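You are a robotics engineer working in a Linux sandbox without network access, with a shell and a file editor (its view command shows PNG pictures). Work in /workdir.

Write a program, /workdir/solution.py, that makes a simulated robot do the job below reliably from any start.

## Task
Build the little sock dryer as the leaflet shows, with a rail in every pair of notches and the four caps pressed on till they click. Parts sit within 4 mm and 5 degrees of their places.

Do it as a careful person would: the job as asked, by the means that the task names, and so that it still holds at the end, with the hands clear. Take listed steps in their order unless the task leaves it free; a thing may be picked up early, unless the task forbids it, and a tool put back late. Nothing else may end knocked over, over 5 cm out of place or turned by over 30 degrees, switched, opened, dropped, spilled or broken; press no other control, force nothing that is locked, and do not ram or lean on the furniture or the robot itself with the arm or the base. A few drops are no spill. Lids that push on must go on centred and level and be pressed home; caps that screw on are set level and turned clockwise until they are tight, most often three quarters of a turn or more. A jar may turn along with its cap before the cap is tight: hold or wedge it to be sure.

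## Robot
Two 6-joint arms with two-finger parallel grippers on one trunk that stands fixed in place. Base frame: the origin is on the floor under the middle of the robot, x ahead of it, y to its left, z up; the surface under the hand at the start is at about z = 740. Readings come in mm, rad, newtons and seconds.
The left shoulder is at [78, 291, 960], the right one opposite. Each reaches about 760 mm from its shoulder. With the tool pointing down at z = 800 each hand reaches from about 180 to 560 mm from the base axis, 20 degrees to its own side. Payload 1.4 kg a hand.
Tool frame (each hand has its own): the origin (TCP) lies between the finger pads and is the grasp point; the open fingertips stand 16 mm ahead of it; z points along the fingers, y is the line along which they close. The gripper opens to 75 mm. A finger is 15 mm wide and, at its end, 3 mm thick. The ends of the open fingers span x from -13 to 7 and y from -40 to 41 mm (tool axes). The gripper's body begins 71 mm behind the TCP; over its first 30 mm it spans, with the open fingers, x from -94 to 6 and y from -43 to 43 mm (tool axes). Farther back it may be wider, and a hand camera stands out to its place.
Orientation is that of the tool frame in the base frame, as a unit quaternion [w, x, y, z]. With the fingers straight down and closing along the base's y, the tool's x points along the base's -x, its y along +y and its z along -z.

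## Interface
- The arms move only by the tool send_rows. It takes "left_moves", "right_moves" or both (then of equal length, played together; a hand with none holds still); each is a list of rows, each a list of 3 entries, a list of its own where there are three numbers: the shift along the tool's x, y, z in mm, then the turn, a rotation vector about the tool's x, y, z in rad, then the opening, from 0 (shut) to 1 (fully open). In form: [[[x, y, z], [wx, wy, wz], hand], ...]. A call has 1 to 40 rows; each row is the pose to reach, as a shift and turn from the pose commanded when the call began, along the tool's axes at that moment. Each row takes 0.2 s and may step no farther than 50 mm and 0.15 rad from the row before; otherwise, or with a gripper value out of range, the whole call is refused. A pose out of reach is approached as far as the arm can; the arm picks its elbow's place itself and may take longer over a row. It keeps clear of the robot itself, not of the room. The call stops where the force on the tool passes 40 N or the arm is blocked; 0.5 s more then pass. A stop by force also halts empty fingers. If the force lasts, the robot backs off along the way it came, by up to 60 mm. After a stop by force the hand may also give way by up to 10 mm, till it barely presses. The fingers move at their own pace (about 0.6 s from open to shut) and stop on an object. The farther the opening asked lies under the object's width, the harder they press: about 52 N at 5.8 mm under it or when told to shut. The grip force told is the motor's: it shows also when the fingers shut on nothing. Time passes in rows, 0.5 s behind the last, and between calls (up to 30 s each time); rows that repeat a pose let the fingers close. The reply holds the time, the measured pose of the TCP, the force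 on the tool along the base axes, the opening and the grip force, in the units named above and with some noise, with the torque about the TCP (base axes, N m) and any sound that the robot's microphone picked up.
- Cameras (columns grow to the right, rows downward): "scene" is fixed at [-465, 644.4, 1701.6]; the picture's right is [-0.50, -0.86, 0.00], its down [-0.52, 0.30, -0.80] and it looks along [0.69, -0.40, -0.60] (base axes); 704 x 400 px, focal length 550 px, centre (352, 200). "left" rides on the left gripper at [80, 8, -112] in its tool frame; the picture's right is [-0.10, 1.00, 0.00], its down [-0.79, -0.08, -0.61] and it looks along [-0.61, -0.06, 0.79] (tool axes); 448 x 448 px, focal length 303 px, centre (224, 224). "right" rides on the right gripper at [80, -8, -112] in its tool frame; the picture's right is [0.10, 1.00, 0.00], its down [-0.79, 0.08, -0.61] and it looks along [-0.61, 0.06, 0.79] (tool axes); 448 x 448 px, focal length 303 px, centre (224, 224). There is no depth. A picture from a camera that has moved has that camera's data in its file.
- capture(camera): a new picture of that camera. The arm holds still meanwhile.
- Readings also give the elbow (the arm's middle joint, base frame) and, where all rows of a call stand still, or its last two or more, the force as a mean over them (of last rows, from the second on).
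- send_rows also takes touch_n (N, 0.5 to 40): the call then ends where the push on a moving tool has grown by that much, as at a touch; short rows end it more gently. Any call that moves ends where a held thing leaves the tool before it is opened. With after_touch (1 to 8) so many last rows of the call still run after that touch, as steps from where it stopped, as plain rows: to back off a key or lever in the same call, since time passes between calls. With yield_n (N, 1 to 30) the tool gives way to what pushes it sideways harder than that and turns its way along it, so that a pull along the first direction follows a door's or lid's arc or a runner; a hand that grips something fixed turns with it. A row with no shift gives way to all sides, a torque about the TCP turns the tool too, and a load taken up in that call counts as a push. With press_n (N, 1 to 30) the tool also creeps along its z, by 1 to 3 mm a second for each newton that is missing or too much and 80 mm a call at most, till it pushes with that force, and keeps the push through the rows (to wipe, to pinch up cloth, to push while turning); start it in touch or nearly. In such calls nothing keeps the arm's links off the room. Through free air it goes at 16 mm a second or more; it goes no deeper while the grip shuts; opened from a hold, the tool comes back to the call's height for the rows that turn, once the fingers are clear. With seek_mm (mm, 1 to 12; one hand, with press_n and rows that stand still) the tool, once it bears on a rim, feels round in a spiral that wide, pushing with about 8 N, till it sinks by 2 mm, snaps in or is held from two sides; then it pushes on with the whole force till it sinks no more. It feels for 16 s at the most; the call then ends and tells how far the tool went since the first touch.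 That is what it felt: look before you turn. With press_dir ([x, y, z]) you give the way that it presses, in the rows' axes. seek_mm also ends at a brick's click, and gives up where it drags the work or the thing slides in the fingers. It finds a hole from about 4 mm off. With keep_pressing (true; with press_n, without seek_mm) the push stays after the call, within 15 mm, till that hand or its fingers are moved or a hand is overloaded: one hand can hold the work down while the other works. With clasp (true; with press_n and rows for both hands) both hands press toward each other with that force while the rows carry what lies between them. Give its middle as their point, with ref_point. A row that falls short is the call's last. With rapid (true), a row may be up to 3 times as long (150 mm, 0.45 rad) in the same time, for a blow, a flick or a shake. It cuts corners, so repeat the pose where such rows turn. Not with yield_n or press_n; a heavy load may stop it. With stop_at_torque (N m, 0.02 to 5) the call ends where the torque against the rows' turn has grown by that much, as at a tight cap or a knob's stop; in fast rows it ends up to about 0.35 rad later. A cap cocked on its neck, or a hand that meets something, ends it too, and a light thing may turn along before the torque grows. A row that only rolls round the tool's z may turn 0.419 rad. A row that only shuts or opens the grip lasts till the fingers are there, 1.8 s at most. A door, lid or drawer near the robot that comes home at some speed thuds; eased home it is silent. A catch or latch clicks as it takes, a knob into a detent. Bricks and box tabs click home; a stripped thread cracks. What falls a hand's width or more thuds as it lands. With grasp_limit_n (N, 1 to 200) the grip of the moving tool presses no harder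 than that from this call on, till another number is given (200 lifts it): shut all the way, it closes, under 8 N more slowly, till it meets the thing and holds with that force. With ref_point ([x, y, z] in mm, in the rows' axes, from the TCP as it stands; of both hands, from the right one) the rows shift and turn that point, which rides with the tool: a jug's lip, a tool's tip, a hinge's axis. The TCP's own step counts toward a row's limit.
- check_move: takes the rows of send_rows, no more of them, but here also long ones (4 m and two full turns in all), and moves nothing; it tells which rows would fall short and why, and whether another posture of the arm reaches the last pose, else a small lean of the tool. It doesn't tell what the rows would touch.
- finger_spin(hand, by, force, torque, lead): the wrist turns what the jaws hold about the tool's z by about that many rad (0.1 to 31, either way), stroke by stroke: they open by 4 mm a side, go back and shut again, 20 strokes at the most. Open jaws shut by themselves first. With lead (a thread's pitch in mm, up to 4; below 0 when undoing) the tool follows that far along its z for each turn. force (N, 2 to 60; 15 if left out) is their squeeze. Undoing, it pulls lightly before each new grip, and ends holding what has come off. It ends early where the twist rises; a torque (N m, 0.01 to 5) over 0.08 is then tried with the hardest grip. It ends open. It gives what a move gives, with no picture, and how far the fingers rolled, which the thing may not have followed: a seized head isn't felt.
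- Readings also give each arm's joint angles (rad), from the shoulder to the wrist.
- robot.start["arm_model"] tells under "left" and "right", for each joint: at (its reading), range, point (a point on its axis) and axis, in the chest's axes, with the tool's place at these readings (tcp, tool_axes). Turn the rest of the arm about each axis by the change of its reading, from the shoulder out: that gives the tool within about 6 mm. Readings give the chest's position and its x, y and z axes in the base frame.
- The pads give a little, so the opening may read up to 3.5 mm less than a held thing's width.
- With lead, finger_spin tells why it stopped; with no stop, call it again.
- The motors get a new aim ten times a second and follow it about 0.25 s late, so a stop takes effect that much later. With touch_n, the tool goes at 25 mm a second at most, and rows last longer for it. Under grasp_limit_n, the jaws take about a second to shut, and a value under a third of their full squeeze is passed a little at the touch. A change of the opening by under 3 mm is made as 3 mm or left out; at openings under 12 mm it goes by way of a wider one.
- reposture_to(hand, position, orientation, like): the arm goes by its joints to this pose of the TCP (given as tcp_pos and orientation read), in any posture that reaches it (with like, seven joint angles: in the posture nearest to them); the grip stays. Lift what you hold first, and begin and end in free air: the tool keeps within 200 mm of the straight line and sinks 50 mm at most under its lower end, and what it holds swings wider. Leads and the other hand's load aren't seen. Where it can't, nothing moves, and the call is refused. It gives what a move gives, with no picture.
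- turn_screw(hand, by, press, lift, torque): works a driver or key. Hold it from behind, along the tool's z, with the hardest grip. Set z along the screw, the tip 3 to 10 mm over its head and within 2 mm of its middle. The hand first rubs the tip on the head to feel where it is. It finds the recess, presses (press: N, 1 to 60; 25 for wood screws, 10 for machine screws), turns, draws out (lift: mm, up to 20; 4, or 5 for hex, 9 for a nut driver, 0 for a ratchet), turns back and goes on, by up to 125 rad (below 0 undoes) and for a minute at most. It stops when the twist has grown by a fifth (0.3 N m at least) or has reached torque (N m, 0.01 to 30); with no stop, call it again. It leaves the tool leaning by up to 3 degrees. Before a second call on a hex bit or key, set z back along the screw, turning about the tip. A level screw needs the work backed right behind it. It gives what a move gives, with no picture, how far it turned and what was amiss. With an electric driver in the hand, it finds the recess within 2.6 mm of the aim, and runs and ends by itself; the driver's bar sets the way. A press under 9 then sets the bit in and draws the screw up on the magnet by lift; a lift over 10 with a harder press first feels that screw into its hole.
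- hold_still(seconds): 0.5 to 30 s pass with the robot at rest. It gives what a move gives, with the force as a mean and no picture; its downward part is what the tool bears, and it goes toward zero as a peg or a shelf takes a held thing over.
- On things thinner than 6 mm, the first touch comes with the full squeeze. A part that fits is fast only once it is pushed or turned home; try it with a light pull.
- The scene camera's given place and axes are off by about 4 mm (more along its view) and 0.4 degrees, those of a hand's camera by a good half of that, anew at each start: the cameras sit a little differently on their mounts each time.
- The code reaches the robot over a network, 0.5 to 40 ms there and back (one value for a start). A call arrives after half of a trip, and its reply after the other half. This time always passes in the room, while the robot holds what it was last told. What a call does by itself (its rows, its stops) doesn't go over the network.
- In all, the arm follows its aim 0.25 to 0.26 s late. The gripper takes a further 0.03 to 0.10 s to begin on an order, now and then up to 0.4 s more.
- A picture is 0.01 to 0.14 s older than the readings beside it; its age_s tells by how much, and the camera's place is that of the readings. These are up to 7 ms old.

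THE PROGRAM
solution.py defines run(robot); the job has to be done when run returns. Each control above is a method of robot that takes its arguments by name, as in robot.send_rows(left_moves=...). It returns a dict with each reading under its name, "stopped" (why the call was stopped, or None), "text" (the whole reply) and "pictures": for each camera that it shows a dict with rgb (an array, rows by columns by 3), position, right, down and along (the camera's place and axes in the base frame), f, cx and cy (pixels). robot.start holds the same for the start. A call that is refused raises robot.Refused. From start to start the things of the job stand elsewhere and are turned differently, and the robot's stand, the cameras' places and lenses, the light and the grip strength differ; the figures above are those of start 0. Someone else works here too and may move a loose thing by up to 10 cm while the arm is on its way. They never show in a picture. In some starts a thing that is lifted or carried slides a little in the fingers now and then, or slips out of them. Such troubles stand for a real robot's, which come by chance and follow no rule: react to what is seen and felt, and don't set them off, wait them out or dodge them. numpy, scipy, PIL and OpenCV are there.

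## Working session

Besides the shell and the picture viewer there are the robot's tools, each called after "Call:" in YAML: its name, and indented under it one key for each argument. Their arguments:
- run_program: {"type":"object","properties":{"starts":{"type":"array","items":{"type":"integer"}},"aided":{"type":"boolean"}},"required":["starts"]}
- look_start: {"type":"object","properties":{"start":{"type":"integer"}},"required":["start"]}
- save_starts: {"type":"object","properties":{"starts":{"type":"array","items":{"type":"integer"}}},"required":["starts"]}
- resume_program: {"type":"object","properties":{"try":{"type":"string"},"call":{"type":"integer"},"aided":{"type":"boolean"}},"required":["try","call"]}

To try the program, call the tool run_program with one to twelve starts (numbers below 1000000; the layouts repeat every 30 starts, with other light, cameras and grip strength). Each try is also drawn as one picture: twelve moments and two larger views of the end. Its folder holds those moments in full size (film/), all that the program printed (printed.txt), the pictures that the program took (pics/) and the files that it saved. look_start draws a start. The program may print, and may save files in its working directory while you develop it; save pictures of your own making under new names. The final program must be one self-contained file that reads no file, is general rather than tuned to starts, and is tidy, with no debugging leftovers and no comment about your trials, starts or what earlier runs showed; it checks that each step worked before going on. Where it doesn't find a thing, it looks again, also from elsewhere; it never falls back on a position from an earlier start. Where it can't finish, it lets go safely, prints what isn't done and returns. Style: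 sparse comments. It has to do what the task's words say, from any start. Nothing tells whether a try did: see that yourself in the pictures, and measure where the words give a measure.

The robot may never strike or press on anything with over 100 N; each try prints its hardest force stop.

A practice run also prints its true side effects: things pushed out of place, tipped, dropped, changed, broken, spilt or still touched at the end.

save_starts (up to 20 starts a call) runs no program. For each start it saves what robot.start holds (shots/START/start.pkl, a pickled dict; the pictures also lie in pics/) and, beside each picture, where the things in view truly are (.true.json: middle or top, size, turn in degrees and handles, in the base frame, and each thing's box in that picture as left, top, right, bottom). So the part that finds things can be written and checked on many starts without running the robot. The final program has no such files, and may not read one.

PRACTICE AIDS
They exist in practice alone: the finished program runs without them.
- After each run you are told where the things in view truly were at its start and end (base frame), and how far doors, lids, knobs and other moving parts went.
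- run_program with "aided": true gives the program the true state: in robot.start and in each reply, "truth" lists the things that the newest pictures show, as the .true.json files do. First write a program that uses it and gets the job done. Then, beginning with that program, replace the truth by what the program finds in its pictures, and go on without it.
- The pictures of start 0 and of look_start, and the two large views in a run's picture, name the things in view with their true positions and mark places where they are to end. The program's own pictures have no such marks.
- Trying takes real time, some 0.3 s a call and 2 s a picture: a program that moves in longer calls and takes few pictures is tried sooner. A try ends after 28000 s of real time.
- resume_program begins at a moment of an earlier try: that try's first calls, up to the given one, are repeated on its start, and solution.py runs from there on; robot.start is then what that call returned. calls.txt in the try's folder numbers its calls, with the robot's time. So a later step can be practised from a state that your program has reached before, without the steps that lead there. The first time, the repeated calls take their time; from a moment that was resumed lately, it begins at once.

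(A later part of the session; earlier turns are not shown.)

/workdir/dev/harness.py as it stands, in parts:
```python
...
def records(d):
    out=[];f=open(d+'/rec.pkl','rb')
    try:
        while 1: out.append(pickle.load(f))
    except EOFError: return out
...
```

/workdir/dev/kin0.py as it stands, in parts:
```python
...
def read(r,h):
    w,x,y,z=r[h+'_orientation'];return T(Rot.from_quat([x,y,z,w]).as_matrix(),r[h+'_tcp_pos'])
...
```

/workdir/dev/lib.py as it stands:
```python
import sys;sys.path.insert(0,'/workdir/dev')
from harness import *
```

```bash
cd /workdir && X='travel|see [lr]|watch' W=150 dev/lg 021 82 624 690 | grep -v guess; python3 - <<'E'
exec(open('/workdir/dev/lib.py').read())
for n,k,a,r in records('/workdir/runs/021_start82')[630:700]:
    if r.get('heard') or 'snap' in r.get('text',''): print(n,k,r.get('heard'),r['text'][-200:])
E
```

```text
[626] doubt 1.05 misfit [ 4.1 3. 26.1 0. -0.5 0.6]
[629] doubt 0.49 misfit [ 6.1 4.7 28.3 0. -0. 0.3]
[631] settle 0.59 [ 0.5 -0.1 14.9 0. -0.1 -0.2]
[632] push to 2.9 F 0 [-1.1 -0.3 3.3 0. 0.1 -0.2] f [ 3. -1.8 2.3]
[633] push to 1.0 F 8 [ 1.4 0.6 -0.8 -0. -0.1 -0. ] f [ 1.9 -1.1 8.8]
[634] push to -1.8 F 11 [-1.3 -0.5 -2.2 0. 0.3 -0.2] f [-0.6 0.2 15. ]
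[635] push to -3.2 F 14 [-0.1 0. -2.8 -0. 0. -0. ] f [-1.1 -0.7 16.9]
[636] push to -3.8 F 17 [-0.7 -0. -3. 0. 0.9 -0.3] f [-0.1 -1.6 18.8]
[637] push to -4.0 F 20 [-0.1 0.3 -3.8 0. -0.6 0.3] f [-1.9 0.7 19.3]
[638] push to -4.8 F 24 [ 0.4 0.2 -5.6 0. 0.5 -0.1] f [-0.5 -0.6 23.6]
[639] push to -6.6 F 28 [ 1.4 0.9 -9.9 0. -0.9 0.4] f [-1.7 0.7 25.8]
[643] examine 2.65 [ 0.1 0.8 -0.1 0. -0.7 -0.1] [-0.1]
[644] examine 0.62 [ 0.5 0.2 -0. 0. -0.8 -0.4] [-0.]
[644] TROUBLE the cap is not home
[644] MOVE left ca3 cost 15.7 w 17 tilt 9>10 at [ 4.1 1.1 20.4] to [347.9 159.3 989.3]
[650] take at [-0.4 0.7 -0. 0.1 0.3 0.2]
[651] REPLY heard snap
[651] gap 16.5 16.8
[652] push to -1.2 F 8 [ 0.2 -0.7 -0.6 -0. -0.4 -0.3] f [ 2. -0.6 9.5]
[653] push to -1.6 F 11 [ 0.3 -0.4 -1. 0. -0.3 -0.3] f [ 1.4 -1.3 12.4]
[654] push to -2.0 F 14 [ 0.6 -0.6 -1.8 0. -0.3 -0.3] f [ 0.5 -1.6 15.5]
[655] push to -2.8 F 17 [ 2.6 0. -1.3 0. 0.3 -0.3] f [ 1.5 -0.8 18.9]
[656] push to -2.3 F 20 [ 0.4 -1.2 -1.7 0. -0.3 -0.1] f [-1.2 -0.5 17.6]
[657] push to -2.7 F 24 [ 2.7 -0.5 -3.1 0. -0.2 -0.2] f [-1.7 -0.1 22.9]
[658] push to -4.1 F 28 [ 0.9 -1.3 -7.4 0. -0.9 0. ] f [-1.7 2. 25.4]
[662] examine 4.61 [-0. 0. -0. -0. -0. -0.] [-0.]
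[663] examine 2.04 [ 0.5 0. 0.1 -0. -0.3 -0.9] [0.1]
[665] examine 0.71 [ 0.1 -0. 0. -0. -0.3 -0.9] [0.]
[665] TROUBLE the cap is not home
[665] MOVE left ca3 cost 17.5 w 17 tilt 19>20 at [ 0. -0. 18.4] to [347.3 159.9 989.2]
[671] take at [-0.7 0.1 1.3 -0.1 0.1 0.1]
[672] gap 16.0 16.8
[673] push to -0.2 F 8 [-0.9 -1.5 -0.7 0. -0.2 -0.3] f [-2.3 1.5 4.4]
[674] push to -1.7 F 11 [ 0.6 -0.3 -1. 0. 0.5 -0.6] f [ 2.3 0. 11.2]
[675] push to -2.0 F 14 [-0.2 -0.7 -2.1 0. -0.1 -0.2] f [-0.9 -0.3 13.4]
[676] push to -3.1 F 17 [-0.4 0.3 -3.6 0. 0. 0.1] f [ 0.8 0.7 18.2]
[677] push to -4.6 F 20 [ 0.7 1.2 -5.6 0. -0.1 -0. ] f [-0.5 -0.1 22.3]
[678] push to -6.6 F 24 [-0.7 0.4 -8.9 0. -0.4 0.3] f [-0.6 1.8 25.2]
[679] push to -9.9 F 28 [ 1.8 2.8 -9.2 -0. 0.4 -0.2] f [ 0.5 0.2 27.4]
[683] examine 4.63 [ 0. 0. -0. 0. 0. -0.] [-0.]
[684] examine 2.43 [ 0.1 -0.1 3.5 0. 2. 0.3] [3.5]
[686] examine 1.37 [ 0.2 -0.5 0.3 0. 1.7 0.6] [0.3]
[689] examine 0.59 [-0. -0.2 0.3 0. 2.1 0.7] [0.3]
[689] TROUBLE the cap is not home
[689] MOVE left ca3 cost 20.6 w 17 tilt 42>40 at [ 5.9 -5.9 17.1] to [347.1 159.7 989.3]
651 send_rows snap ]
left joints allow a turn about the tool's z of: [2.094, -2.094]
chest position: [-0.1, -0.1, 960.0]
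chest axes: [[1.0, 0.0, 0.0001], [0.0, 1.0, 0.0], [-0.0001, 0.0, 1.0]]
heard: snap
stops so far: 2
```

```bash
cd /workdir && X='travel|see [lr]|watch|guess|REPLY stopped' W=130 dev/lg 021 87 632 660; echo; X='travel|see [lr]|watch|guess|REPLY stopped' W=130 dev/lg 021 68 524 556; echo;  X='travel|guess|REPLY stopped' W=200 dev/lg 021 68 612 660 | sed -E 's/(ba|bo|tr|wi|na|ra)[0-9]:[0-9.]+\/[0-9]+ ?//g' | cut -c1-130
```

```text
[632] settle 0.57 [-0.2 0.5 14.8 -0. -0.1 0.2]
[633] push to 2.8 F 0 [-0.5 0. 2.9 0. -0.1 0.2] f [0.6 1.4 2.7]
[634] push to 1.0 F 8 [-0.2 1.4 -0.2 0. -0. 0.5] f [-0.8 0.5 9.2]
[635] push to -1.2 F 11 [ 0.7 -0.9 -0.8 0. -0.5 -0.6] f [0.6 1.1 9.2]
[636] REPLY right hand out of reach, approached as far as the arm can row 5 (row 5: the arm would meet the robot's body; short by 
[638] REPLY right hand out of reach, approached as far as the arm can row 6 (row 6: the arm would meet the robot's body; short by 
[640] REPLY right hand out of reach, approached as far as the arm can row 4 (row 4: the arm would meet the robot's body; short by 
[645] examine 2.66 [ 0.4 0.4 1.4 -0. 0.1 0.1] [1.4]
[646] examine 0.65 [ 0.3 0.4 1.6 -0. -0.1 0.3] [1.6]
[646] TROUBLE the cap is not home
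[646] MOVE left ca1 cost 11.5 w 17 tilt 10>10 at [-4.2 0. 20.4] to [297.1 103.5 989.6]
[654] take at [-0.6 0.1 1.3 -0.2 -0.4 -0.4]
[655] gap 16.4 16.8
[656] push to -1.5 F 8 [-0.2 -0.2 -1.7 0. -0.4 0.1] f [ 1.8 -1.2 9.9]
[657] push to -2.7 F 11 [-0.7 -0.9 -2.7 -0. 0.5 -0.1] f [-1.9 1.2 8.5]
[658] REPLY heard snap
[658] push to -3.7 F 14 [-1.5 -0.8 -3.7 -0. -0.6 -0. ] f [ 1.4 -1.4 14.8]

[524] doubt 0.73 misfit [-2.5 -0.7 18.4 -0. -2.5 9.9]
[529] settle 0.58 [-0.4 -0.4 14.9 0. 0.1 -0.1]
[530] push to 2.9 F 0 [ 0.1 0.1 1.1 0. -0. 0.1] f [3.2 1.6 1.3]
[531] push to 0.1 F 8 [-0.4 -0.6 -3.1 0. 0.1 -0. ] f [1.4 1.2 8.2]
[532] push to -4.1 F 11 [-0.2 0.5 -5.2 -0. -0. -0.1] f [ 1.8 1.5 10.8]
[533] STOPPED stopped in row 7 (right hand): the arm was blocked; the commanded pose is now the measured one
[535] STOPPED stopped in row 8 (right hand): the arm was blocked; the commanded pose is now the measured one
[537] STOPPED stopped in row 10 (right hand): the arm was blocked; the commanded pose is now the measured one
[542] examine 2.63 [-0.1 0.4 1.2 0. -0. 0.1] [1.2]
[543] examine 0.63 [-0.4 0.5 1.6 -0. 0.6 0.6] [1.6]
[543] TROUBLE the cap is not home
[543] MOVE right ca0 cost 35.4 w 17 tilt 40>40 at [ 4.2 7.2 17.1] to [540.3 -30.1 989.4]
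[551] take at [-0.8 -0.6 -1.7 -0.6 -0.2 -0.2]
[552] gap 16.5 16.8
[553] push to 1.0 F 8 [-2.2 -0.1 -1.3 -0. 0.1 0.2] f [2.3 1.7 7.9]
[554] push to -2.3 F 11 [-1.7 0.1 -1.5 -0. 0.1 -0.5] f [ 2.9 1.7 10.9]
[555] push to -2.5 F 14 [ 1.2 1.4 -4.6 0. -0.1 0.2] f [-1.6 -0.9 14.4]
[556] REPLY heard snap
[556] push to -5.6 F 17 [ 0.5 -2.1 -10.4 0. 0.1 -0.5] f [-0.7 0.1 21.2]

[612] REPLY heard snap
[612] push to -2.3 F 14 [-0. -3.1 -3.4 -0. 0.1 -0.5] f [-3.3 -1.9 15.1]
[615] CHECKPOINT cap clock 1405 real 1942 cpu 280
[615] MOVE right ca3 cost 9.4 w 17 tilt 24>70 at [ 7.2 7.2 12.1] to [319.3 119.2 989.2]
[618] see r ca3:0.97/116
[620] take at [ 1.3 1.8 0.4 0.3 -0.1 0.1]
[621] gap 15.8 16.8
[626] see r up0:0.53/47 up2:0.73/42 ca0:0.88/63 ca1:0.92/75 ca2:0.88/118 ca3:0.21/64
[626] see r up0:0.53/47 up2:0.73/42 ca0:0.88/63 ca1:0.92/75 ca2:0.88/118 ca3:0.02/62
[626] doubt 6.25 misfit [ 0.8 -0.7 27.5 -0. -0.2 -0.2]
[626] watch expects 6.25 of 1
[627] see l 
[627] doubt 6.25 misfit [ 0.8 -0.7 27.5 -0. -0.2 -0.2]
[628] see l 
[628] doubt 6.25 misfit [ 0.8 -0.7 27.5 -0. -0.2 -0.2]
[629] see l 
[629] doubt 6.25 misfit [ 0.8 -0.7 27.5 -0. -0.2 -0.2]
[630] see l 
[630] doubt 6.25 misfit [ 0.8 -0.7 27.5 -0. -0.2 -0.2]
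[631] see l 
[631] doubt 6.25 misfit [ 0.8 -0.7 27.5 -0. -0.2 -0.2]
[631] TROUBLE the cap cannot be seen over its place
[633] see r up0:0.46/46 up2:0.87/40 ca0:0.90/64 ca1:0.83/76 ca2:0.89/118 ca3:0.45/67
[633] doubt 8.11 misfit [ 2.1 -1.6 30.3 0. -0. 0. ]
[633] watch expects 8.11 of 1
[634] see l 
[634] doubt 8.11 misfit [ 2.1 -1.6 30.3 0. -0. 0. ]
[635] see l 
[635] doubt 8.11 misfit [ 2.1 -1.6 30.3 0. -0. 0. ]
[636] see l 
[636] doubt 8.11 misfit [ 2.1 -1.6 30.3 0. -0. 0. ]
[637] see l 
[637] doubt 8.11 misfit [ 2.1 -1.6 30.3 0. -0. 0. ]
[638] see l 
[638] doubt 8.11 misfit [ 2.1 -1.6 30.3 0. -0. 0. ]
[638] TROUBLE the cap cannot be seen over its place
[641] see r up0:0.40/47 up2:0.73/42 ca0:0.92/63 ca1:0.92/75 ca2:0.91/117 ca3:0.23/67
[641] see r up0:0.40/47 up2:0.73/42 ca0:0.92/63 ca1:0.92/75 ca2:0.91/117 ca3:0.72/80
[641] doubt 3.41 misfit [ -9.8 -10.8 36.7 -0. 8.1 -8.1]
[641] watch expects 3.41 of 1
[642] see l 
[642] doubt 3.41 misfit [ -9.8 -10.8 36.7 -0. 8.1 -8.1]
[643] see l 
[643] doubt 3.41 misfit [ -9.8 -10.8 36.7 -0. 8.1 -8.1]
[644] see l 
[644] doubt 3.41 misfit [ -9.8 -10.8 36.7 -0. 8.1 -8.1]
[645] see l 
[645] doubt 3.41 misfit [ -9.8 -10.8 36.7 -0. 8.1 -8.1]
[646] see l 
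[646] doubt 3.41 misfit [ -9.8 -10.8 36.7 -0. 8.1 -8.1]
[646] TROUBLE the cap cannot be seen over its place
[648] see r ca3:0.43/62
[651] put down -3.04
[657] see r 
[659] see r 
```

```bash
cd /workdir && f(){ X='travel|REPLY stopped|cap ways' W=250 dev/lg 021 $1 $2 $3 | sed -E 's/(ba|tr|na|ra|up)[0-9]:[0-9.]+\/[0-9]+ ?//g' | grep -v -E "guess.* 0\.[0-7]" | cut -c1-125; echo; }; f 74 176 198 | tail -16; f 74 566 579;  f 86 462 474; f 86 527 558 | grep -v guess; f 68 193 212 | grep -v guess
```

```text
[180] see l bo0:0.81/658 wi0:0.74/594 ca3:0.92/106
[187] take at [-2.4 4.6 -9.4 1. 0.2 -0.1]
[188] gap 0.0 9.6
[190] TROUBLE the wide was not gripped
[194] see r bo0:0.93/694 
[196] see r bo0:0.96/630 
[198] see r bo0:0.98/980 ca3:1.00/51
[198] guess wide 0.92/1730 [ 386.6 -227.6 763.9] [-0. 0. 1.] yaw 5
[198] guess wide 0.92/1737 [ 386.6 -227.6 763.9] [-0. 0. 1.] yaw 5
[198] guess wide 0.91/1752 [ 386.6 -227.6 763.9] [ 0. -0. 1.] yaw -175
[198] guess wide 0.92/1735 [ 386.6 -227.6 763.9] [-0. 0. 1.] yaw 5
[198] see r bo0:0.93/686 wi0:0.94/552 
[198] see r bo0:0.96/630 wi0:0.96/638 
[198] see r bo0:0.97/981 wi0:0.87/699 ca3:1.00/51
[198] MOVE left wi0 cost 14.9 w 26 tilt 52>52 at [ 77.5 -11. 30.4] to [456.7 -67.4 863.1]

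[567] CHECKPOINT cap clock 1271 real 1766 cpu 246
[567] MOVE left ca2 RELAY cost 24.7 w 17 tilt 28>5 at [-12.6 0. 11.9] to [256.7 485.4 747.6]
[571] see l bo0:0.85/255 ca2:0.00/117
[571] TROUBLE the cap is not where it was

[466] see l bo0:0.80/655 ca0:0.96/64 ca1:1.00/70 ca3:0.04/120
[466] TROUBLE the cap is not where it was
[469] see l bo0:0.87/901 ca0:0.97/94 ca1:0.98/85 ca2:1.00/60
[471] see l bo0:0.91/327 ca0:0.99/66 ca1:0.94/81
[473] see l bo0:0.51/554 ca1:0.97/92
[473] cap 0.97 0.04 1.0

[527] REPLY heard snap
[527] push to -4.5 F 17 [ 1.3 0.4 -7. 0. 0.3 -0. ] f [-2.1 1.6 16.8]
[530] CHECKPOINT cap clock 1242 real 1724 cpu 248
[530] MOVE right ca2 RELAY cost 16.8 w 17 tilt 14>5 at [-7.4 0. 3.8] to [ 337.4 -171. 766.6]
[534] see r bo0:0.84/490 ca2:0.81/113
[536] take at [-0.4 2. 0.3 0.3 -0.1 0.1]
[537] gap 18.0 16.8
[539] TROUBLE the cap was not gripped
[542] see r bo0:0.86/711
[544] see r bo0:0.94/536
[546] see r bo0:0.65/571
[546] cap 0.87 0.43 -0.75
[546] see r bo0:0.86/711 ca2:0.99/92
[546] see r bo0:0.95/530 ca2:0.79/109
[546] see r bo0:0.65/567 ca2:0.79/89
[546] MOVE right ca3 RELAY cost 17.3 w 17 tilt 10>22 at [-0.4 0.6 21.3] to [361.5 -93.7 753.1]
[549] see r bo0:0.84/619 ca3:0.00/100
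[549] TROUBLE the cap is not where it was
[552] see r bo0:0.85/571 wi0:0.95/43
[554] see r bo0:0.58/690 ca2:0.99/53
[556] see r bo0:0.92/340 ca0:0.93/108
[556] cap 1.0 0.24 1.0
[556] see r bo0:0.85/567 wi0:0.95/43 ca3:1.00/51
[556] see r bo0:0.56/690 ca2:0.99/53 ca3:0.99/136
[556] see r bo0:0.93/340 ca0:0.91/108 ca3:1.00/62
[556] MOVE left ca3 cost 6.6 w 17 tilt 11>10 at [-4.1 -1.1 20.4] to [335.7 223.2 989.3]

[194] see r bo0:0.84/216 wi0:0.93/697
[202] take at [-8.4 2.7 -9.8 0.1 3.3 -0.4]
[203] gap 0.0 26.2
[205] TROUBLE the wide was not gripped
[208] see r bo0:0.95/463 
[210] see r bo0:0.96/553 
[212] see r bo0:0.97/379 
[212] see r bo0:0.95/463 wi0:0.99/532 
[212] see r bo0:0.96/553 wi0:0.93/687 
[212] see r bo0:0.97/379 wi0:0.90/634 
[212] MOVE right wi0 RELAY cost 33.2 w 26 tilt 30>30 at [77.5 8.3 21.6] to [341.1 -43.5 751.4]
```

```bash
cd /workdir && f(){ X='travel|see|watch' W=250 dev/lg 021 $1 $2 $3 | cut -c1-100; echo; }; f 64 440 474; f 87 410 444
```

```text
[440] doubt 0.82 misfit [ 1.1 2.3 44.6 -0. -1. 0.2]
[441] doubt 0.82 misfit [ 1.1 2.3 44.6 -0. -1. 0.2]
[442] doubt 0.82 misfit [ 1.1 2.3 44.6 -0. -1. 0.2]
[445] settle 0.44 [-0.3 0.3 40.8 0.1 -0.2 0. ]
[446] push to 28.8 F 0 [-2.9 -0. 36.2 0.1 1.4 -0.4] f [1.8 4.8 3.8]
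[447] push to 27.5 F 0 [-2.4 -0.8 33.7 0.2 1.2 -0.3] f [ 0.3 -1.2 2.8]
[448] push to 27.5 F 0 [-2.5 -1.1 33.7 0.1 1.2 -0.4] f [-1. -2.7 0.1]
[449] push to 28.7 F 2 [-2.4 -1.3 33.4 0.2 1.2 -0.3] f [-1.5 -5.1 0.8]
[450] push to 28.4 F 3 [-2.2 -1.2 32.9 0.2 1.1 -0.3] f [-1.4 -4.9 1.1]
[450] STUCK 36.0
[452] doubt 1.31 misfit [-0.9 -0.6 47. -0. 1.2 -0.3]
[454] doubt 0.71 misfit [-1.8 -0.9 46.1 0. 1.1 -0.7]
[455] settle 0.31 [ 0. -0.2 41. 0.1 0. -0.3]
[456] push to 29.0 F 0 [-3.4 0. 35.6 -0.1 1.1 -0.4] f [2.5 4.7 4. ]
[457] push to 27.5 F 0 [-5.8 -0.6 35.4 0. 1.5 -0.4] f [1.2 3.5 5.3]
[458] push to 30.4 F 2 [-5.3 -0.8 33.8 0.1 1.3 -0.1] f [-0.1 -0.7 6.1]
[459] push to 28.8 F 1 [-4.9 -0.9 34.6 0.1 1.4 -0.2] f [2.5 4.5 6.8]
[460] push to 29.6 F 3 [-5.4 -0.6 33.6 0.1 1.4 -0.2] f [ 1.2 3.4 10.3]
[460] STUCK 36.0
[462] doubt 1.26 misfit [-6.1 -1. 48.9 1. 1.7 -0.1]
[463] doubt 0.60 misfit [-6.1 -1.3 48.1 1.2 1.6 -0.4]
[469] settle 0.79 [-0.9 -0.5 41.5 -0. 0.1 -0.4]
[470] push to 29.5 F 0 [-0.2 0.2 28.1 0. -0.1 -0.1] f [3.1 6.3 2.8]
[471] push to 12.1 F 0 [-0.1 1.6 10.9 -0.1 0.1 -0. ] f [1.9 5.4 2.2]
[472] push to -1.5 F 0 [-0.6 0.7 -0.2 -0.1 0.3 -0.1] f [3. 5.6 2.6]

[411] doubt 0.78 misfit [-0.3 -1.7 49.4 -0.3 0.3 1.1]
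[413] doubt 0.39 misfit [-0.2 -1.7 49.4 -0.3 0.2 0.9]
[415] settle 0.46 [-0.2 -0.4 41.4 -0.1 -0.1 0.2]
[416] push to 29.4 F 0 [ 1.4 -0.6 35.4 -0.1 -1.1 -0.4] f [5. 1.6 4.7]
[417] push to 27.5 F 0 [ 2.2 -1.5 34.3 -0.1 -1.2 -0.5] f [2.4 1. 7.3]
[418] push to 29.3 F 2 [ 0.6 -0.6 34.3 -0.1 -0.7 -0.3] f [-4.7 -2.1 0.1]
[419] push to 29.3 F 3 [-0.8 -0. 33.9 -0.1 -0.4 -0.1] f [-2.7 -0.4 1.8]
[419] STUCK 36.0
[421] doubt 1.51 misfit [-2.3 1. 52.9 0.1 -0.8 -0.1]
[422] doubt 0.68 misfit [-2.8 1.1 52.3 0.1 -0.6 -0.1]
[425] settle 0.78 [ 0.1 -0.7 41.6 0.1 -0.1 0. ]
[426] push to 29.6 F 0 [ 1.1 -1.3 36.1 0.1 -1. -0.4] f [4.8 1.2 3.5]
[427] push to 27.5 F 0 [ 3.7 -1.7 34.9 -0. -1.3 -0.6] f [ 0.2 -1.5 4. ]
[428] push to 29.9 F 2 [ 1.4 -0.4 33.9 0.1 -0.7 -0.3] f [-5.2 -1.6 -0.8]
[429] push to 28.9 F 3 [ 1.2 -0.3 32.9 0.1 -0.6 -0.3] f [-0.1 0.1 4.4]
[429] STUCK 36.0
[431] doubt 1.33 misfit [ 1.8 0.1 46.6 -0.8 -0.8 -0.1]
[432] doubt 0.63 misfit [ 1.4 -0. 46.8 -0.9 -0.7 -0.3]
[434] settle 0.38 [-0.2 -0.9 41.7 -0. -0.1 0.1]
[435] push to 29.7 F 0 [-0.8 -0.4 28.3 -0. 0.3 0.3] f [5.8 1.8 1.7]
[436] push to 12.3 F 0 [-0.2 0.1 11. 0.2 0.1 -0. ] f [6.1 1.6 0.8]
[437] push to -1.5 F 0 [ 1.2 -0.6 -0.1 0.1 -0.2 -0.1] f [4.7 1.7 2.2]
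[441] examine 1.19 [ 0.3 0.1 0.2 -0.3 -0.1 -1.2] [0.2 0.2]
[442] examine 0.59 [ 0.1 -0.1 -0.1 -0.3 -0.1 -0.6] [-0.1 -0. ]
[442] CHECKPOINT narrow clock 929 real 1310 cpu 172
[442] MOVE right na0 cost 3.6 w 12 tilt 24>24 at [-59.5 0. 23.3] to [314.9 125.5 963.2]
```

```bash
cd /workdir && ls -la . src dev runs | head -120 && wc -l src/*
```

```text
.:
total 48
drwxr-xr-x 10 agent agent 4096 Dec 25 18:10 .
drwxr-xr-x 22 root  root  4096 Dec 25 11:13 ..
drwx------  3 agent agent 4096 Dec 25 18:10 .config
drwxr-xr-x  3 agent agent 4096 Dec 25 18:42 dev
drwxr-xr-x  2 agent agent 4096 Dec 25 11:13 pics
drwxr-xr-x 77 agent agent 4096 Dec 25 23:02 runs
drwxr-xr-x 32 agent agent 4096 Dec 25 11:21 shots
-rw-r--r--  1 agent agent  359 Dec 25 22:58 solution.py
drwxr-xr-x  2 agent agent 4096 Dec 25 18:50 src
drwxr-xr-x  3 agent agent 4096 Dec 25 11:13 start0
drwxr-xr-x  2 agent agent 4096 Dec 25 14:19 v

dev:
total 177788
drwxr-xr-x  3 agent agent     4096 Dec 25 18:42 .
drwxr-xr-x 10 agent agent     4096 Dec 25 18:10 ..
drwxr-xr-x  2 agent agent     4096 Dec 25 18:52 __pycache__
-rw-r--r--  1 agent agent     1167 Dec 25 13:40 bk.py
-rw-r--r--  1 agent agent      465 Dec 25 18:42 build.py
-rw-r--r--  1 agent agent      539 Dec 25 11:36 c1.py
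-rw-r--r--  1 agent agent     2011 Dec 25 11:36 c2.py
-rw-r--r--  1 agent agent 84363030 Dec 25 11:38 c3.pkl
-rw-r--r--  1 agent agent     1470 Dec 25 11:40 c3.py
-rw-r--r--  1 agent agent        0 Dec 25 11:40 c4.pkl
-rw-r--r--  1 agent agent      752 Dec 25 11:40 c4.py
-rw-r--r--  1 agent agent     5382 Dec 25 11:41 c4_1.pkl
-rw-r--r--  1 agent agent     5382 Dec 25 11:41 c4_2.2.pkl
-rw-r--r--  1 agent agent     1127 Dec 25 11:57 c5.py
-rw-r--r--  1 agent agent  7458178 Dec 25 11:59 c5_0.pkl
-rw-r--r--  1 agent agent  7739348 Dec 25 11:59 c5_30.pkl
-rw-r--r--  1 agent agent  7660619 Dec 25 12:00 c5_60.pkl
-rw-r--r--  1 agent agent     2849 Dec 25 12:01 c6.py
-rw-r--r--  1 agent agent     2549 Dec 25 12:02 c7.py
-rw-r--r--  1 agent agent     1039 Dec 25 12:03 c8.py
-rw-r--r--  1 agent agent     1942 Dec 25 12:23 c9.pkl
-rw-r--r--  1 agent agent     1459 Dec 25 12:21 c9.py
-rw-r--r--  1 agent agent     2811 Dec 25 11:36 cal0.py
-rw-r--r--  1 agent agent    12262 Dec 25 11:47 calplan.pkl
-rw-r--r--  1 agent agent     1165 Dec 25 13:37 cap1.py
-rw-r--r--  1 agent agent     2386 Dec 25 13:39 cap2.py
-rw-r--r--  1 agent agent      897 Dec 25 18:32 cap3.py
-rw-r--r--  1 agent agent     1542 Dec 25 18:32 cap4.py
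-rw-r--r--  1 agent agent      353 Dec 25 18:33 cap5.py
-rw-r--r--  1 agent agent      917 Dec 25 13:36 crops.py
-rw-r--r--  1 agent agent      359 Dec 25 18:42 devsol.py
-rw-r--r--  1 agent agent      659 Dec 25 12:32 f1.py
-rw-r--r--  1 agent agent     2152 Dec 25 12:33 f2.py
-rw-r--r--  1 agent agent     1608 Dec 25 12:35 f3.py
-rw-r--r--  1 agent agent     1510 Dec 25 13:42 fake.py
-rw-r--r--  1 agent agent      844 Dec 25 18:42 far.py
-rw-r--r--  1 agent agent     2107 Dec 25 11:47 gen_cal.py
-rw-r--r--  1 agent agent     5589 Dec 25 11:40 geo0.py
-rw-r--r--  1 agent agent     5262 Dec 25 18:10 harness.py
-rw-r--r--  1 agent agent      553 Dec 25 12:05 k1.py
-rw-r--r--  1 agent agent      899 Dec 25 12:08 k2.py
-rw-r--r--  1 agent agent     4648 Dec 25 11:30 kin0.py
-rw-r--r--  1 agent agent     1184 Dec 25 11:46 lay.py
-rwxr-xr-x  1 agent agent      367 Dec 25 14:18 lg
-rw-r--r--  1 agent agent       67 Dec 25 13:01 lib.py
-rw-r--r--  1 agent agent     1418 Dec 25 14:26 lint.py
-rw-r--r--  1 agent agent     3927 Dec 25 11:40 models0.py
-rw-r--r--  1 agent agent     1207 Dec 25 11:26 mont.py
-rw-r--r--  1 agent agent      509 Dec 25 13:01 ov.py
-rw-r--r--  1 agent agent      211 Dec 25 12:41 p1.py
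-rw-r--r--  1 agent agent     1361 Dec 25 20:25 p2.py
-rw-r--r--  1 agent agent      642 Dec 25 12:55 p3.py
-rw-r--r--  1 agent agent     1009 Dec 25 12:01 plot.py
-rw-r--r--  1 agent agent      414 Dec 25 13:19 replay.py
-rw-r--r--  1 agent agent      553 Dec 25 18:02 resnap.py
-rw-r--r--  1 agent agent     1095 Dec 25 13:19 s1.py
-rw-r--r--  1 agent agent      168 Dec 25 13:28 s1a.sh
-rw-r--r--  1 agent agent      288 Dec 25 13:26 s2.py
-rw-r--r--  1 agent agent     1739 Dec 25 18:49 seed.py
-rw-r--r--  1 agent agent      399 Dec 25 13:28 sub.py
-rw-r--r--  1 agent agent     1807 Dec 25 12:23 t1.py
-rw-r--r--  1 agent agent 74543827 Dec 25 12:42 t1_0.pkl
-rw-r--r--  1 agent agent      758 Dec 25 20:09 top.py
-rw-r--r--  1 agent agent      850 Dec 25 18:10 v1.py
-rw-r--r--  1 agent agent      758 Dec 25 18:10 v1c.py
-rw-r--r--  1 agent agent      676 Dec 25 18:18 v2.py
-rw-r--r--  1 agent agent      770 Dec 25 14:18 zm.py

runs:
total 776
drwxr-xr-x 77 agent agent   4096 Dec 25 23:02 .
drwxr-xr-x 10 agent agent   4096 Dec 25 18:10 ..
drwxr-xr-x  3 agent agent   4096 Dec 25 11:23 004_start2
drwxr-xr-x  4 agent agent   4096 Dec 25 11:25 005_start0
drwxr-xr-x  4 agent agent   4096 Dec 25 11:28 006_start0
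drwxr-xr-x  4 agent agent   4096 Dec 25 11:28 006_start2
drwxr-xr-x  4 agent agent   4096 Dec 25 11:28 006_start3
drwxr-xr-x  4 agent agent   4096 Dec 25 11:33 007_start0
drwxr-xr-x  4 agent agent   4096 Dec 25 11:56 008_start0
drwxr-xr-x  4 agent agent   4096 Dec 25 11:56 008_start30
drwxr-xr-x  4 agent agent   4096 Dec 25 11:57 008_start60
drwxr-xr-x  4 agent agent   4096 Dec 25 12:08 009_start0
drwxr-xr-x  4 agent agent   4096 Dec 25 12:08 009_start3
drwxr-xr-x  4 agent agent   4096 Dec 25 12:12 010_start0
drwxr-xr-x  4 agent agent   4096 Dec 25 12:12 010_start3
drwxr-xr-x  4 agent agent   4096 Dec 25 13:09 011_start0
drwxr-xr-x  4 agent agent   4096 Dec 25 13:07 011_start2
drwxr-xr-x  4 agent agent   4096 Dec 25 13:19 012_start0
drwxr-xr-x  4 agent agent   4096 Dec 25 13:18 012_start12
drwxr-xr-x  4 agent agent   4096 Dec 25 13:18 012_start15
drwxr-xr-x  4 agent agent   4096 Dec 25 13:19 012_start17
drwxr-xr-x  4 agent agent   4096 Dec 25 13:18 012_start22
drwxr-xr-x  4 agent agent   4096 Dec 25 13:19 012_start25
drwxr-xr-x  4 agent agent   4096 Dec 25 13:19 012_start5
drwxr-xr-x  4 agent agent   4096 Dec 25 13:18 012_start8
drwxr-xr-x  4 agent agent   4096 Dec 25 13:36 013_start0
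drwxr-xr-x  4 agent agent   4096 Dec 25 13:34 013_start17
drwxr-xr-x  4 agent agent   4096 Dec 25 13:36 013_start8
drwxr-xr-x  4 agent agent   4096 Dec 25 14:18 014_start0
drwxr-xr-x  4 agent agent   4096 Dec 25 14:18 014_start12
drwxr-xr-x  4 agent agent   4096 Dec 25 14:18 014_start15
drwxr-xr-x  2 agent agent   4096 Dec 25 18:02 015_src
drwxr-xr-x  4 agent agent   4096 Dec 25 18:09 015_start10
   146 src/a_kin.py
   222 src/b_space.py
   197 src/c_shapes.py
   221 src/d_view.py
   299 src/e_arm.py
   220 src/f_world.py
   340 src/g_plan.py
   133 src/h_find.py
   359 src/i_work.py
   221 src/j_search.py
   202 src/k_build.py
  2560 total
```

```bash
cd /workdir && cat src/e_arm.py
```

```text
# ---------------------------------------------------------------- the arms: errors and motion

class Trouble(Exception):
    """A step did not go as planned; the caller may look again and retry."""


class Stopped(Trouble):
    """The robot ended a move early."""


class Moved(Trouble):
    """The base, the board or the tray is not where it was."""

    def __init__(self, holder):
        super().__init__(f"the {holder.kind} was moved")
        self.holder = holder


class Estimate:
    """One Gaussian over the arms' errors and the parts' poses."""

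    def __init__(self):
        self.mean, self.cov = np.zeros(0), np.zeros((0, 0))

    def add(self, mean, sigma):
        slot = slice(len(self.mean), len(self.mean) + len(mean))
        self.mean = np.r_[self.mean, mean]
        self.cov = np.pad(self.cov, (0, len(mean)))
        self.cov[slot, slot] = np.diag(np.square(sigma))
        return slot

    def drop_last(self, count):
        self.mean, self.cov = self.mean[:-count], self.cov[:-count, :-count]

    def fade(self, slot, keep, noise):
        self.mean[slot] *= keep
        self.cov[slot] *= keep
        self.cov[:, slot] *= keep
        self.cov[slot, slot] += noise

    def gain(self, slopes, info):
        """Kalman gain, to be applied to an information vector."""
        across = self.cov @ slopes.T
        return across @ np.linalg.inv(np.eye(len(info)) + info @ slopes @ across)

    def absorb(self, slopes, info, pull=None):
        gain = self.gain(slopes, info)
        if pull is not None:
            self.mean += gain @ pull
        self.cov -= gain @ info @ slopes @ self.cov
        self.cov = (self.cov + self.cov.T) / 2


STIFFNESS = np.array([80, 80, 80, 10, 10, 10]) * 1e3  # N mm / rad
FRICTION_LAG = np.array([6, 19, 16, 15, 14, 11]) * 1e-3
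STEP_NOISE = np.array([1.3, 3, 3, 2.8, 2.2, 2.5]) * 1e-3
MASSES = ((1, (0, 0, 132), 1.4), (2, (125, 0, 50), 1.0), (3, (35, 0, -50), 0.46), (4, (0, 0, -25), 0.4), (5, (0, 0, -80), 0.7))
JOINT_TWISTS = 6 * np.arange(6) + 9 + np.array(AXES)
SUBSETS = (np.arange(1, 64)[:, None] >> np.arange(6)) % 2 == 1


def gravity_torque(f):
    torque = np.zeros(6)
    for k, centre, mass in MASSES:
        moments = np.cross(apply(f[k], centre) - f[:k + 1, :3, 3], [0, 0, -9.81e-3 * mass])
        torque[:k + 1] += (moments * f[np.arange(k + 1), :3, AXES[:k + 1]]).sum(1)
    return torque


def pose_error(have, want):
    """Shift and turn, in world axes, that take one pose to another."""
    return np.r_[want[:3, 3] - have[:3, 3], have[:3, :3] @ untwist(inv(have) @ want)[3:]]


def damped_solve(slopes, error):
    scale = np.array([1, 1, 1, 150, 150, 150.0])
    a = slopes * scale[:, None]
    return np.linalg.solve(a.T @ a + 25 * np.eye(6), a.T @ (error * scale))


def lever_weights(tool, points, vertical, turn):
    """Maps a pose error at the TCP to the errors (mm) that matter: those of some points, and the turn."""
    rows = [np.diag([1, 1, vertical]) @ np.c_[np.eye(3), np.cross(p - tool[:3, 3], np.eye(3))] for p in points]
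    return np.vstack([np.vstack(rows) / np.sqrt(len(rows)), np.c_[np.zeros((3, 3)), turn * np.eye(3)]])


class Arm:
    """Drives one arm by its joints and tells where its tool truly is."""

    def __init__(self, robot, hand, estimate):
        self.robot, self.hand, self.estimate = robot, hand, estimate
        links = np.tile([0.9] * 3 + [0.003] * 3, 7)
        links[:3] = 3
        links[JOINT_TWISTS] = 0.01, 0.012, 0.015, 0.02, 0.025, 0.06
        # link faults, backlash, sag under gravity, what is left over in this posture, the camera's mount
        mean = np.r_[np.zeros(42), np.array([-2.4, -1, -0.3, -0.8, -1.1, -0.6, 0, 0.7, 1, 6, 0, 0]) * 1e-3, np.zeros(12)]
        sigma = np.r_[links, np.array([0.8] * 6 + [0, 0.4, 0.8, 2, 2, 0] + [1.8] * 6) * 1e-3, [2.2] * 3, [0.004] * 3]
        self.slot = estimate.add(mean, sigma)
        self.leftover, self.mount_fault = (slice(self.slot.start + k, self.slot.start + k + 6) for k in (54, 60))
        self.slack, self.lag = np.zeros(6), np.tile(FRICTION_LAG, (2, 1))
        self.opening, self.load, self.load_width = 75.0, None, 0.0
        self.partner, self.synced = None, False
        self.q = self.command = self.joints(robot.start)
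        self.note(robot.start)
        view = View(robot.start["pictures"][hand])
        self.mount, self.f, self.centre = inv(fk(hand, self.q)) @ view.pose, view.f, view.centre

    def joints(self, reply):
        """Motor angles, sharpened with the finer reading of the tool's pose."""
        r, s = reply[self.hand + "_joint angles"], SIDE[self.hand]
        q = np.array([-s * r[0], r[1], r[3] - PI / 2, r[4] - PI / 2, s * (r[5] - PI / 2), s * r[6]])
        tool = shift_by(reply[self.hand + "_tcp_pos"])
        tool[:3, :3] = Rotation.from_quat(np.roll(reply[self.hand + "_orientation"], -1)).as_matrix()
        scale = np.array([0.01] * 3 + [1] * 3)
        a = jacobian(self.hand, q) * scale[:, None]
        return q + np.linalg.solve(a.T @ a + np.eye(6), a.T @ (pose_error(fk(self.hand, q), tool) * scale))

    def note(self, reply):
        q = self.joints(reply)
        step, lead = q - self.q, self.command - q
        slack = np.clip(self.slack + np.where(np.abs(step) > 8e-4, step, 0) / 0.0025, -1, 1)
        slack = np.where((np.abs(lead) > 0.5 * FRICTION_LAG) & (np.abs(step) > 0.01), np.sign(lead), slack)
        keep = np.exp(-max(norm(step) - 0.002, 0) / 0.35)
        noise = 0.0018 ** 2 * (1 - keep ** 2) + (np.array([5, 2, 2, 2, 2, 2]) * 1e-4 * (slack - self.slack)) ** 2
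        self.estimate.fade(self.leftover, keep, np.diag(noise + 1e-8))
        self.q, self.slack, self.readings = q, slack, list(reply[self.hand + "_joint angles"])
        self.gap, self.force = reply[self.hand + "_finger_gap"], np.array(reply[self.hand + "_contact_force"])

    def locate(self, q=None):
        """True pose of the tool, and its slopes against the estimate."""
        q = self.q if q is None else q
        x = self.estimate.mean[self.slot]
        features = np.array([self.slack, gravity_torque(frames(self.hand, q)), np.ones(6)])
        faults = x[:42].copy()
        faults[JOINT_TWISTS] += (x[42:60].reshape(3, 6) * features).sum(0)
        faults = twist(faults.reshape(7, 6))
        chain = [shift(*ROOT[self.hand]) @ faults[0]]
        for j in range(6):
            chain.append(chain[-1] @ LINKS[j] @ rot(AXES[j], q[j]) @ faults[j + 1])
        tool = chain[-1] @ FLANGE
        links = np.hstack([adjoint(m) for m in inv(tool) @ np.array(chain)])
        slopes = np.zeros((6, len(self.estimate.mean)))
        slopes[:, self.slot] = np.hstack([links] + [links[:, JOINT_TWISTS] * f for f in features] + [np.zeros((6, 6))])
        return tool, slopes

    @property
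    def pose(self):
        return self.locate()[0]

    def locate_camera(self, q=None):
        tool, slopes = self.locate(q)
        mount = self.mount @ twist(self.estimate.mean[self.mount_fault])
        slopes = adjoint(inv(mount)) @ slopes
        slopes[:, self.mount_fault] = np.eye(6)
        return tool @ mount, slopes

    @contextmanager
    def as_at(self, view):
        """Lets the estimate think that the arm still stands as it did for an earlier view."""
        def switch(state):
            self.q, self.slack, self.gap = state
            self.estimate.fade(self.leftover, 0, 0.002 ** 2 * np.eye(6))
        now = self.q, self.slack, self.gap
        switch(view.state)
        yield
        switch(now)

    def bias(self, q):
        """What a faultless arm would have to add to the motor angles q to stand as this one does."""
        return damped_solve(jacobian(self.hand, q), pose_error(fk(self.hand, q), self.locate(q)[0]))

    @property
    def posture(self):
        return self.q + self.bias(self.q)

    @property
    def blocks(self):
        return arm_blocks(self.hand, self.posture, self.gap)

    def motors(self, postures):
        postures = np.array(postures)
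        ends = [self.bias(q - self.bias(q)) for q in postures[[0, -1]]]
        return postures - np.linspace(ends[0], ends[1], len(postures))

    @property
    def dropped(self):
        return self.load is not None and self.gap < 0.5 * self.load_width

    def check_loads(self):
        for arm in (self, self.partner):
            if arm.dropped:
                raise Trouble(f"the {arm.load.kind} slipped out of the fingers")

    def lose_command(self):
        self.command, self.synced = self.q, False

    def call(self, control, **arguments):
        try:
            reply = getattr(self.robot, control)(**arguments)
        except self.robot.Refused as refusal:
            self.lose_command()
            raise Trouble(f"the {self.hand} arm was refused a move ({refusal})")
        self.note(reply)
        self.partner.gap = reply[self.partner.hand + "_finger_gap"]
        if reply["stopped"]:  # a stop resets the aim of both arms
            self.partner.note(reply)
            self.partner.lose_command()
        if self.load and self.load.kind == "cap" and any(sound in str(reply.get("heard")) for sound in ("snap", "click")):
            self.load.clicked = True
        dbg_reply(reply)
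        return reply

    def sync(self):
        """Makes the pose that the robot commands known again."""
        tool, self.command = fk(self.hand, self.q), self.q
        orientation = np.roll(Rotation.from_matrix(tool[:3, :3]).as_quat(), 1)
        self.call("reposture_to", hand=self.hand, position=tool[:3, 3].tolist(), orientation=orientation.tolist(), like=self.readings)
        self.synced = True

    def send(self, commands):
        """Plays motor commands as rows."""
        self.check_loads()
        if not self.synced:
            self.sync()
        rows = [self.command]
        for command in np.clip(commands, LOWEST, HIGHEST):
            step = untwist(inv(fk(self.hand, rows[-1])) @ fk(self.hand, command))
            rows += list(np.linspace(rows[-1], command, int(max(norm(step[:3]) / 46, norm(step[3:]) / 0.14)) + 2)[1:])
        for k in range(1, len(rows), 40):
            chunk = np.array(rows[k:k + 40])
            moves = [[m[:3].tolist(), m[3:].tolist(), self.opening / 75]
                     for m in untwist(inv(fk(self.hand, self.command)) @ fk(self.hand, chunk))]
            self.command = chunk[-1]
            reply = self.call("send_rows", **{self.hand + "_moves": moves})
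            stopped = reply["stopped"] or next((key for key in reply if key.startswith(self.hand + " hand out of reach")), None)
            if stopped:
                self.lose_command()
            self.check_loads()
            if stopped:
                raise Stopped(f"the {self.hand} arm was stopped ({stopped})")

    def lead(self, way):
        return (self.lag[0] - self.lag[1]) / 2 + way * (self.lag[0] + self.lag[1]) / 2

    def follow(self, goals, push=None, hold=1):
        """Takes the motors through the goals, leading each by its friction; push adds to the last command."""
        commands, last, way, run = [], self.q, np.zeros(6), np.zeros(6)
        for goal in goals:
            step = np.where(np.abs(goal - last) > 0.0015, goal - last, 0)
            run = np.where(step * way < 0, 0, run) + np.abs(step)
            way, last = np.where(step == 0, way, np.sign(step)), last + step
            commands.append(last + self.lead(way))
        if push is not None:
            commands += list(np.linspace(commands[-1], commands[-1] + push, int(np.abs(push).max() / 0.1) + 2)[1:])
        self.send(commands + commands[-1:] * hold)
        if push is None and np.abs(self.command - self.q).max() > 0.08:
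            dbg("NOTE far from command", (self.command - self.q) * 1000)
            self.lose_command()
        elif push is None:
            for side, sign in enumerate((1, -1)):
                seen = np.clip(sign * (self.command - self.q), 0.2 * FRICTION_LAG, 2 * FRICTION_LAG)
                self.lag[side] += 0.6 * (seen - self.lag[side]) * (way == sign)

    def glide(self, tool, pace=8.0, push=None):
        """Moves the tool along a straight line."""
        start = self.pose
        step = untwist(inv(start) @ tool)
        count = int(max(norm(step[:3]) / pace, norm(step[3:]) / 0.05)) + 1
        line = ik(self.hand, between(start, tool, count))
        if not reachable(line).all():
            raise Trouble(f"the {self.hand} arm cannot reach along its way")
        motors = self.motors(line)
        self.follow((motors + np.linspace(self.q - motors[0], 0, count + 1))[1:], push)

    def give(self, point, force):
        """How far beyond the motors the command has to lie for a force at a point."""
        return force @ jacobian(self.hand, self.posture, point)[:3] / STIFFNESS

    def nudge(self, tool, weights):
        """One small correction by those joints that promise the least error in spite of their stick and slip."""
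        a, b = weights @ jacobian(self.hand, self.posture), weights @ pose_error(self.pose, tool)
        some = a * SUBSETS[:, None, :]
        steps = np.linalg.solve(np.swapaxes(some, 1, 2) @ some + 100 * np.eye(6), (b @ some)[..., None])[..., 0]
        scatter = np.where(SUBSETS, STEP_NOISE + np.maximum(0.003 - np.abs(steps), 0), 0)
        cost = norm(steps @ a.T - b) ** 2 + scatter ** 2 @ norm(a.T) ** 2
        self.follow([self.q + steps[cost.argmin()]])

    def settle(self, tool, weights, within, tries=6):
        """Corrects until the weighted error is small; returns what is left."""
        for attempt in range(tries + 1):
            error = norm(weights @ pose_error(self.pose, tool))
            if error < within * (1 + 0.08 * attempt) or attempt == tries:
                return error
            self.nudge(tool, weights)

    def set_opening(self, opening):
        if abs(opening - self.opening) > 1:
            self.opening = opening
            self.send([self.command] * 2)
```

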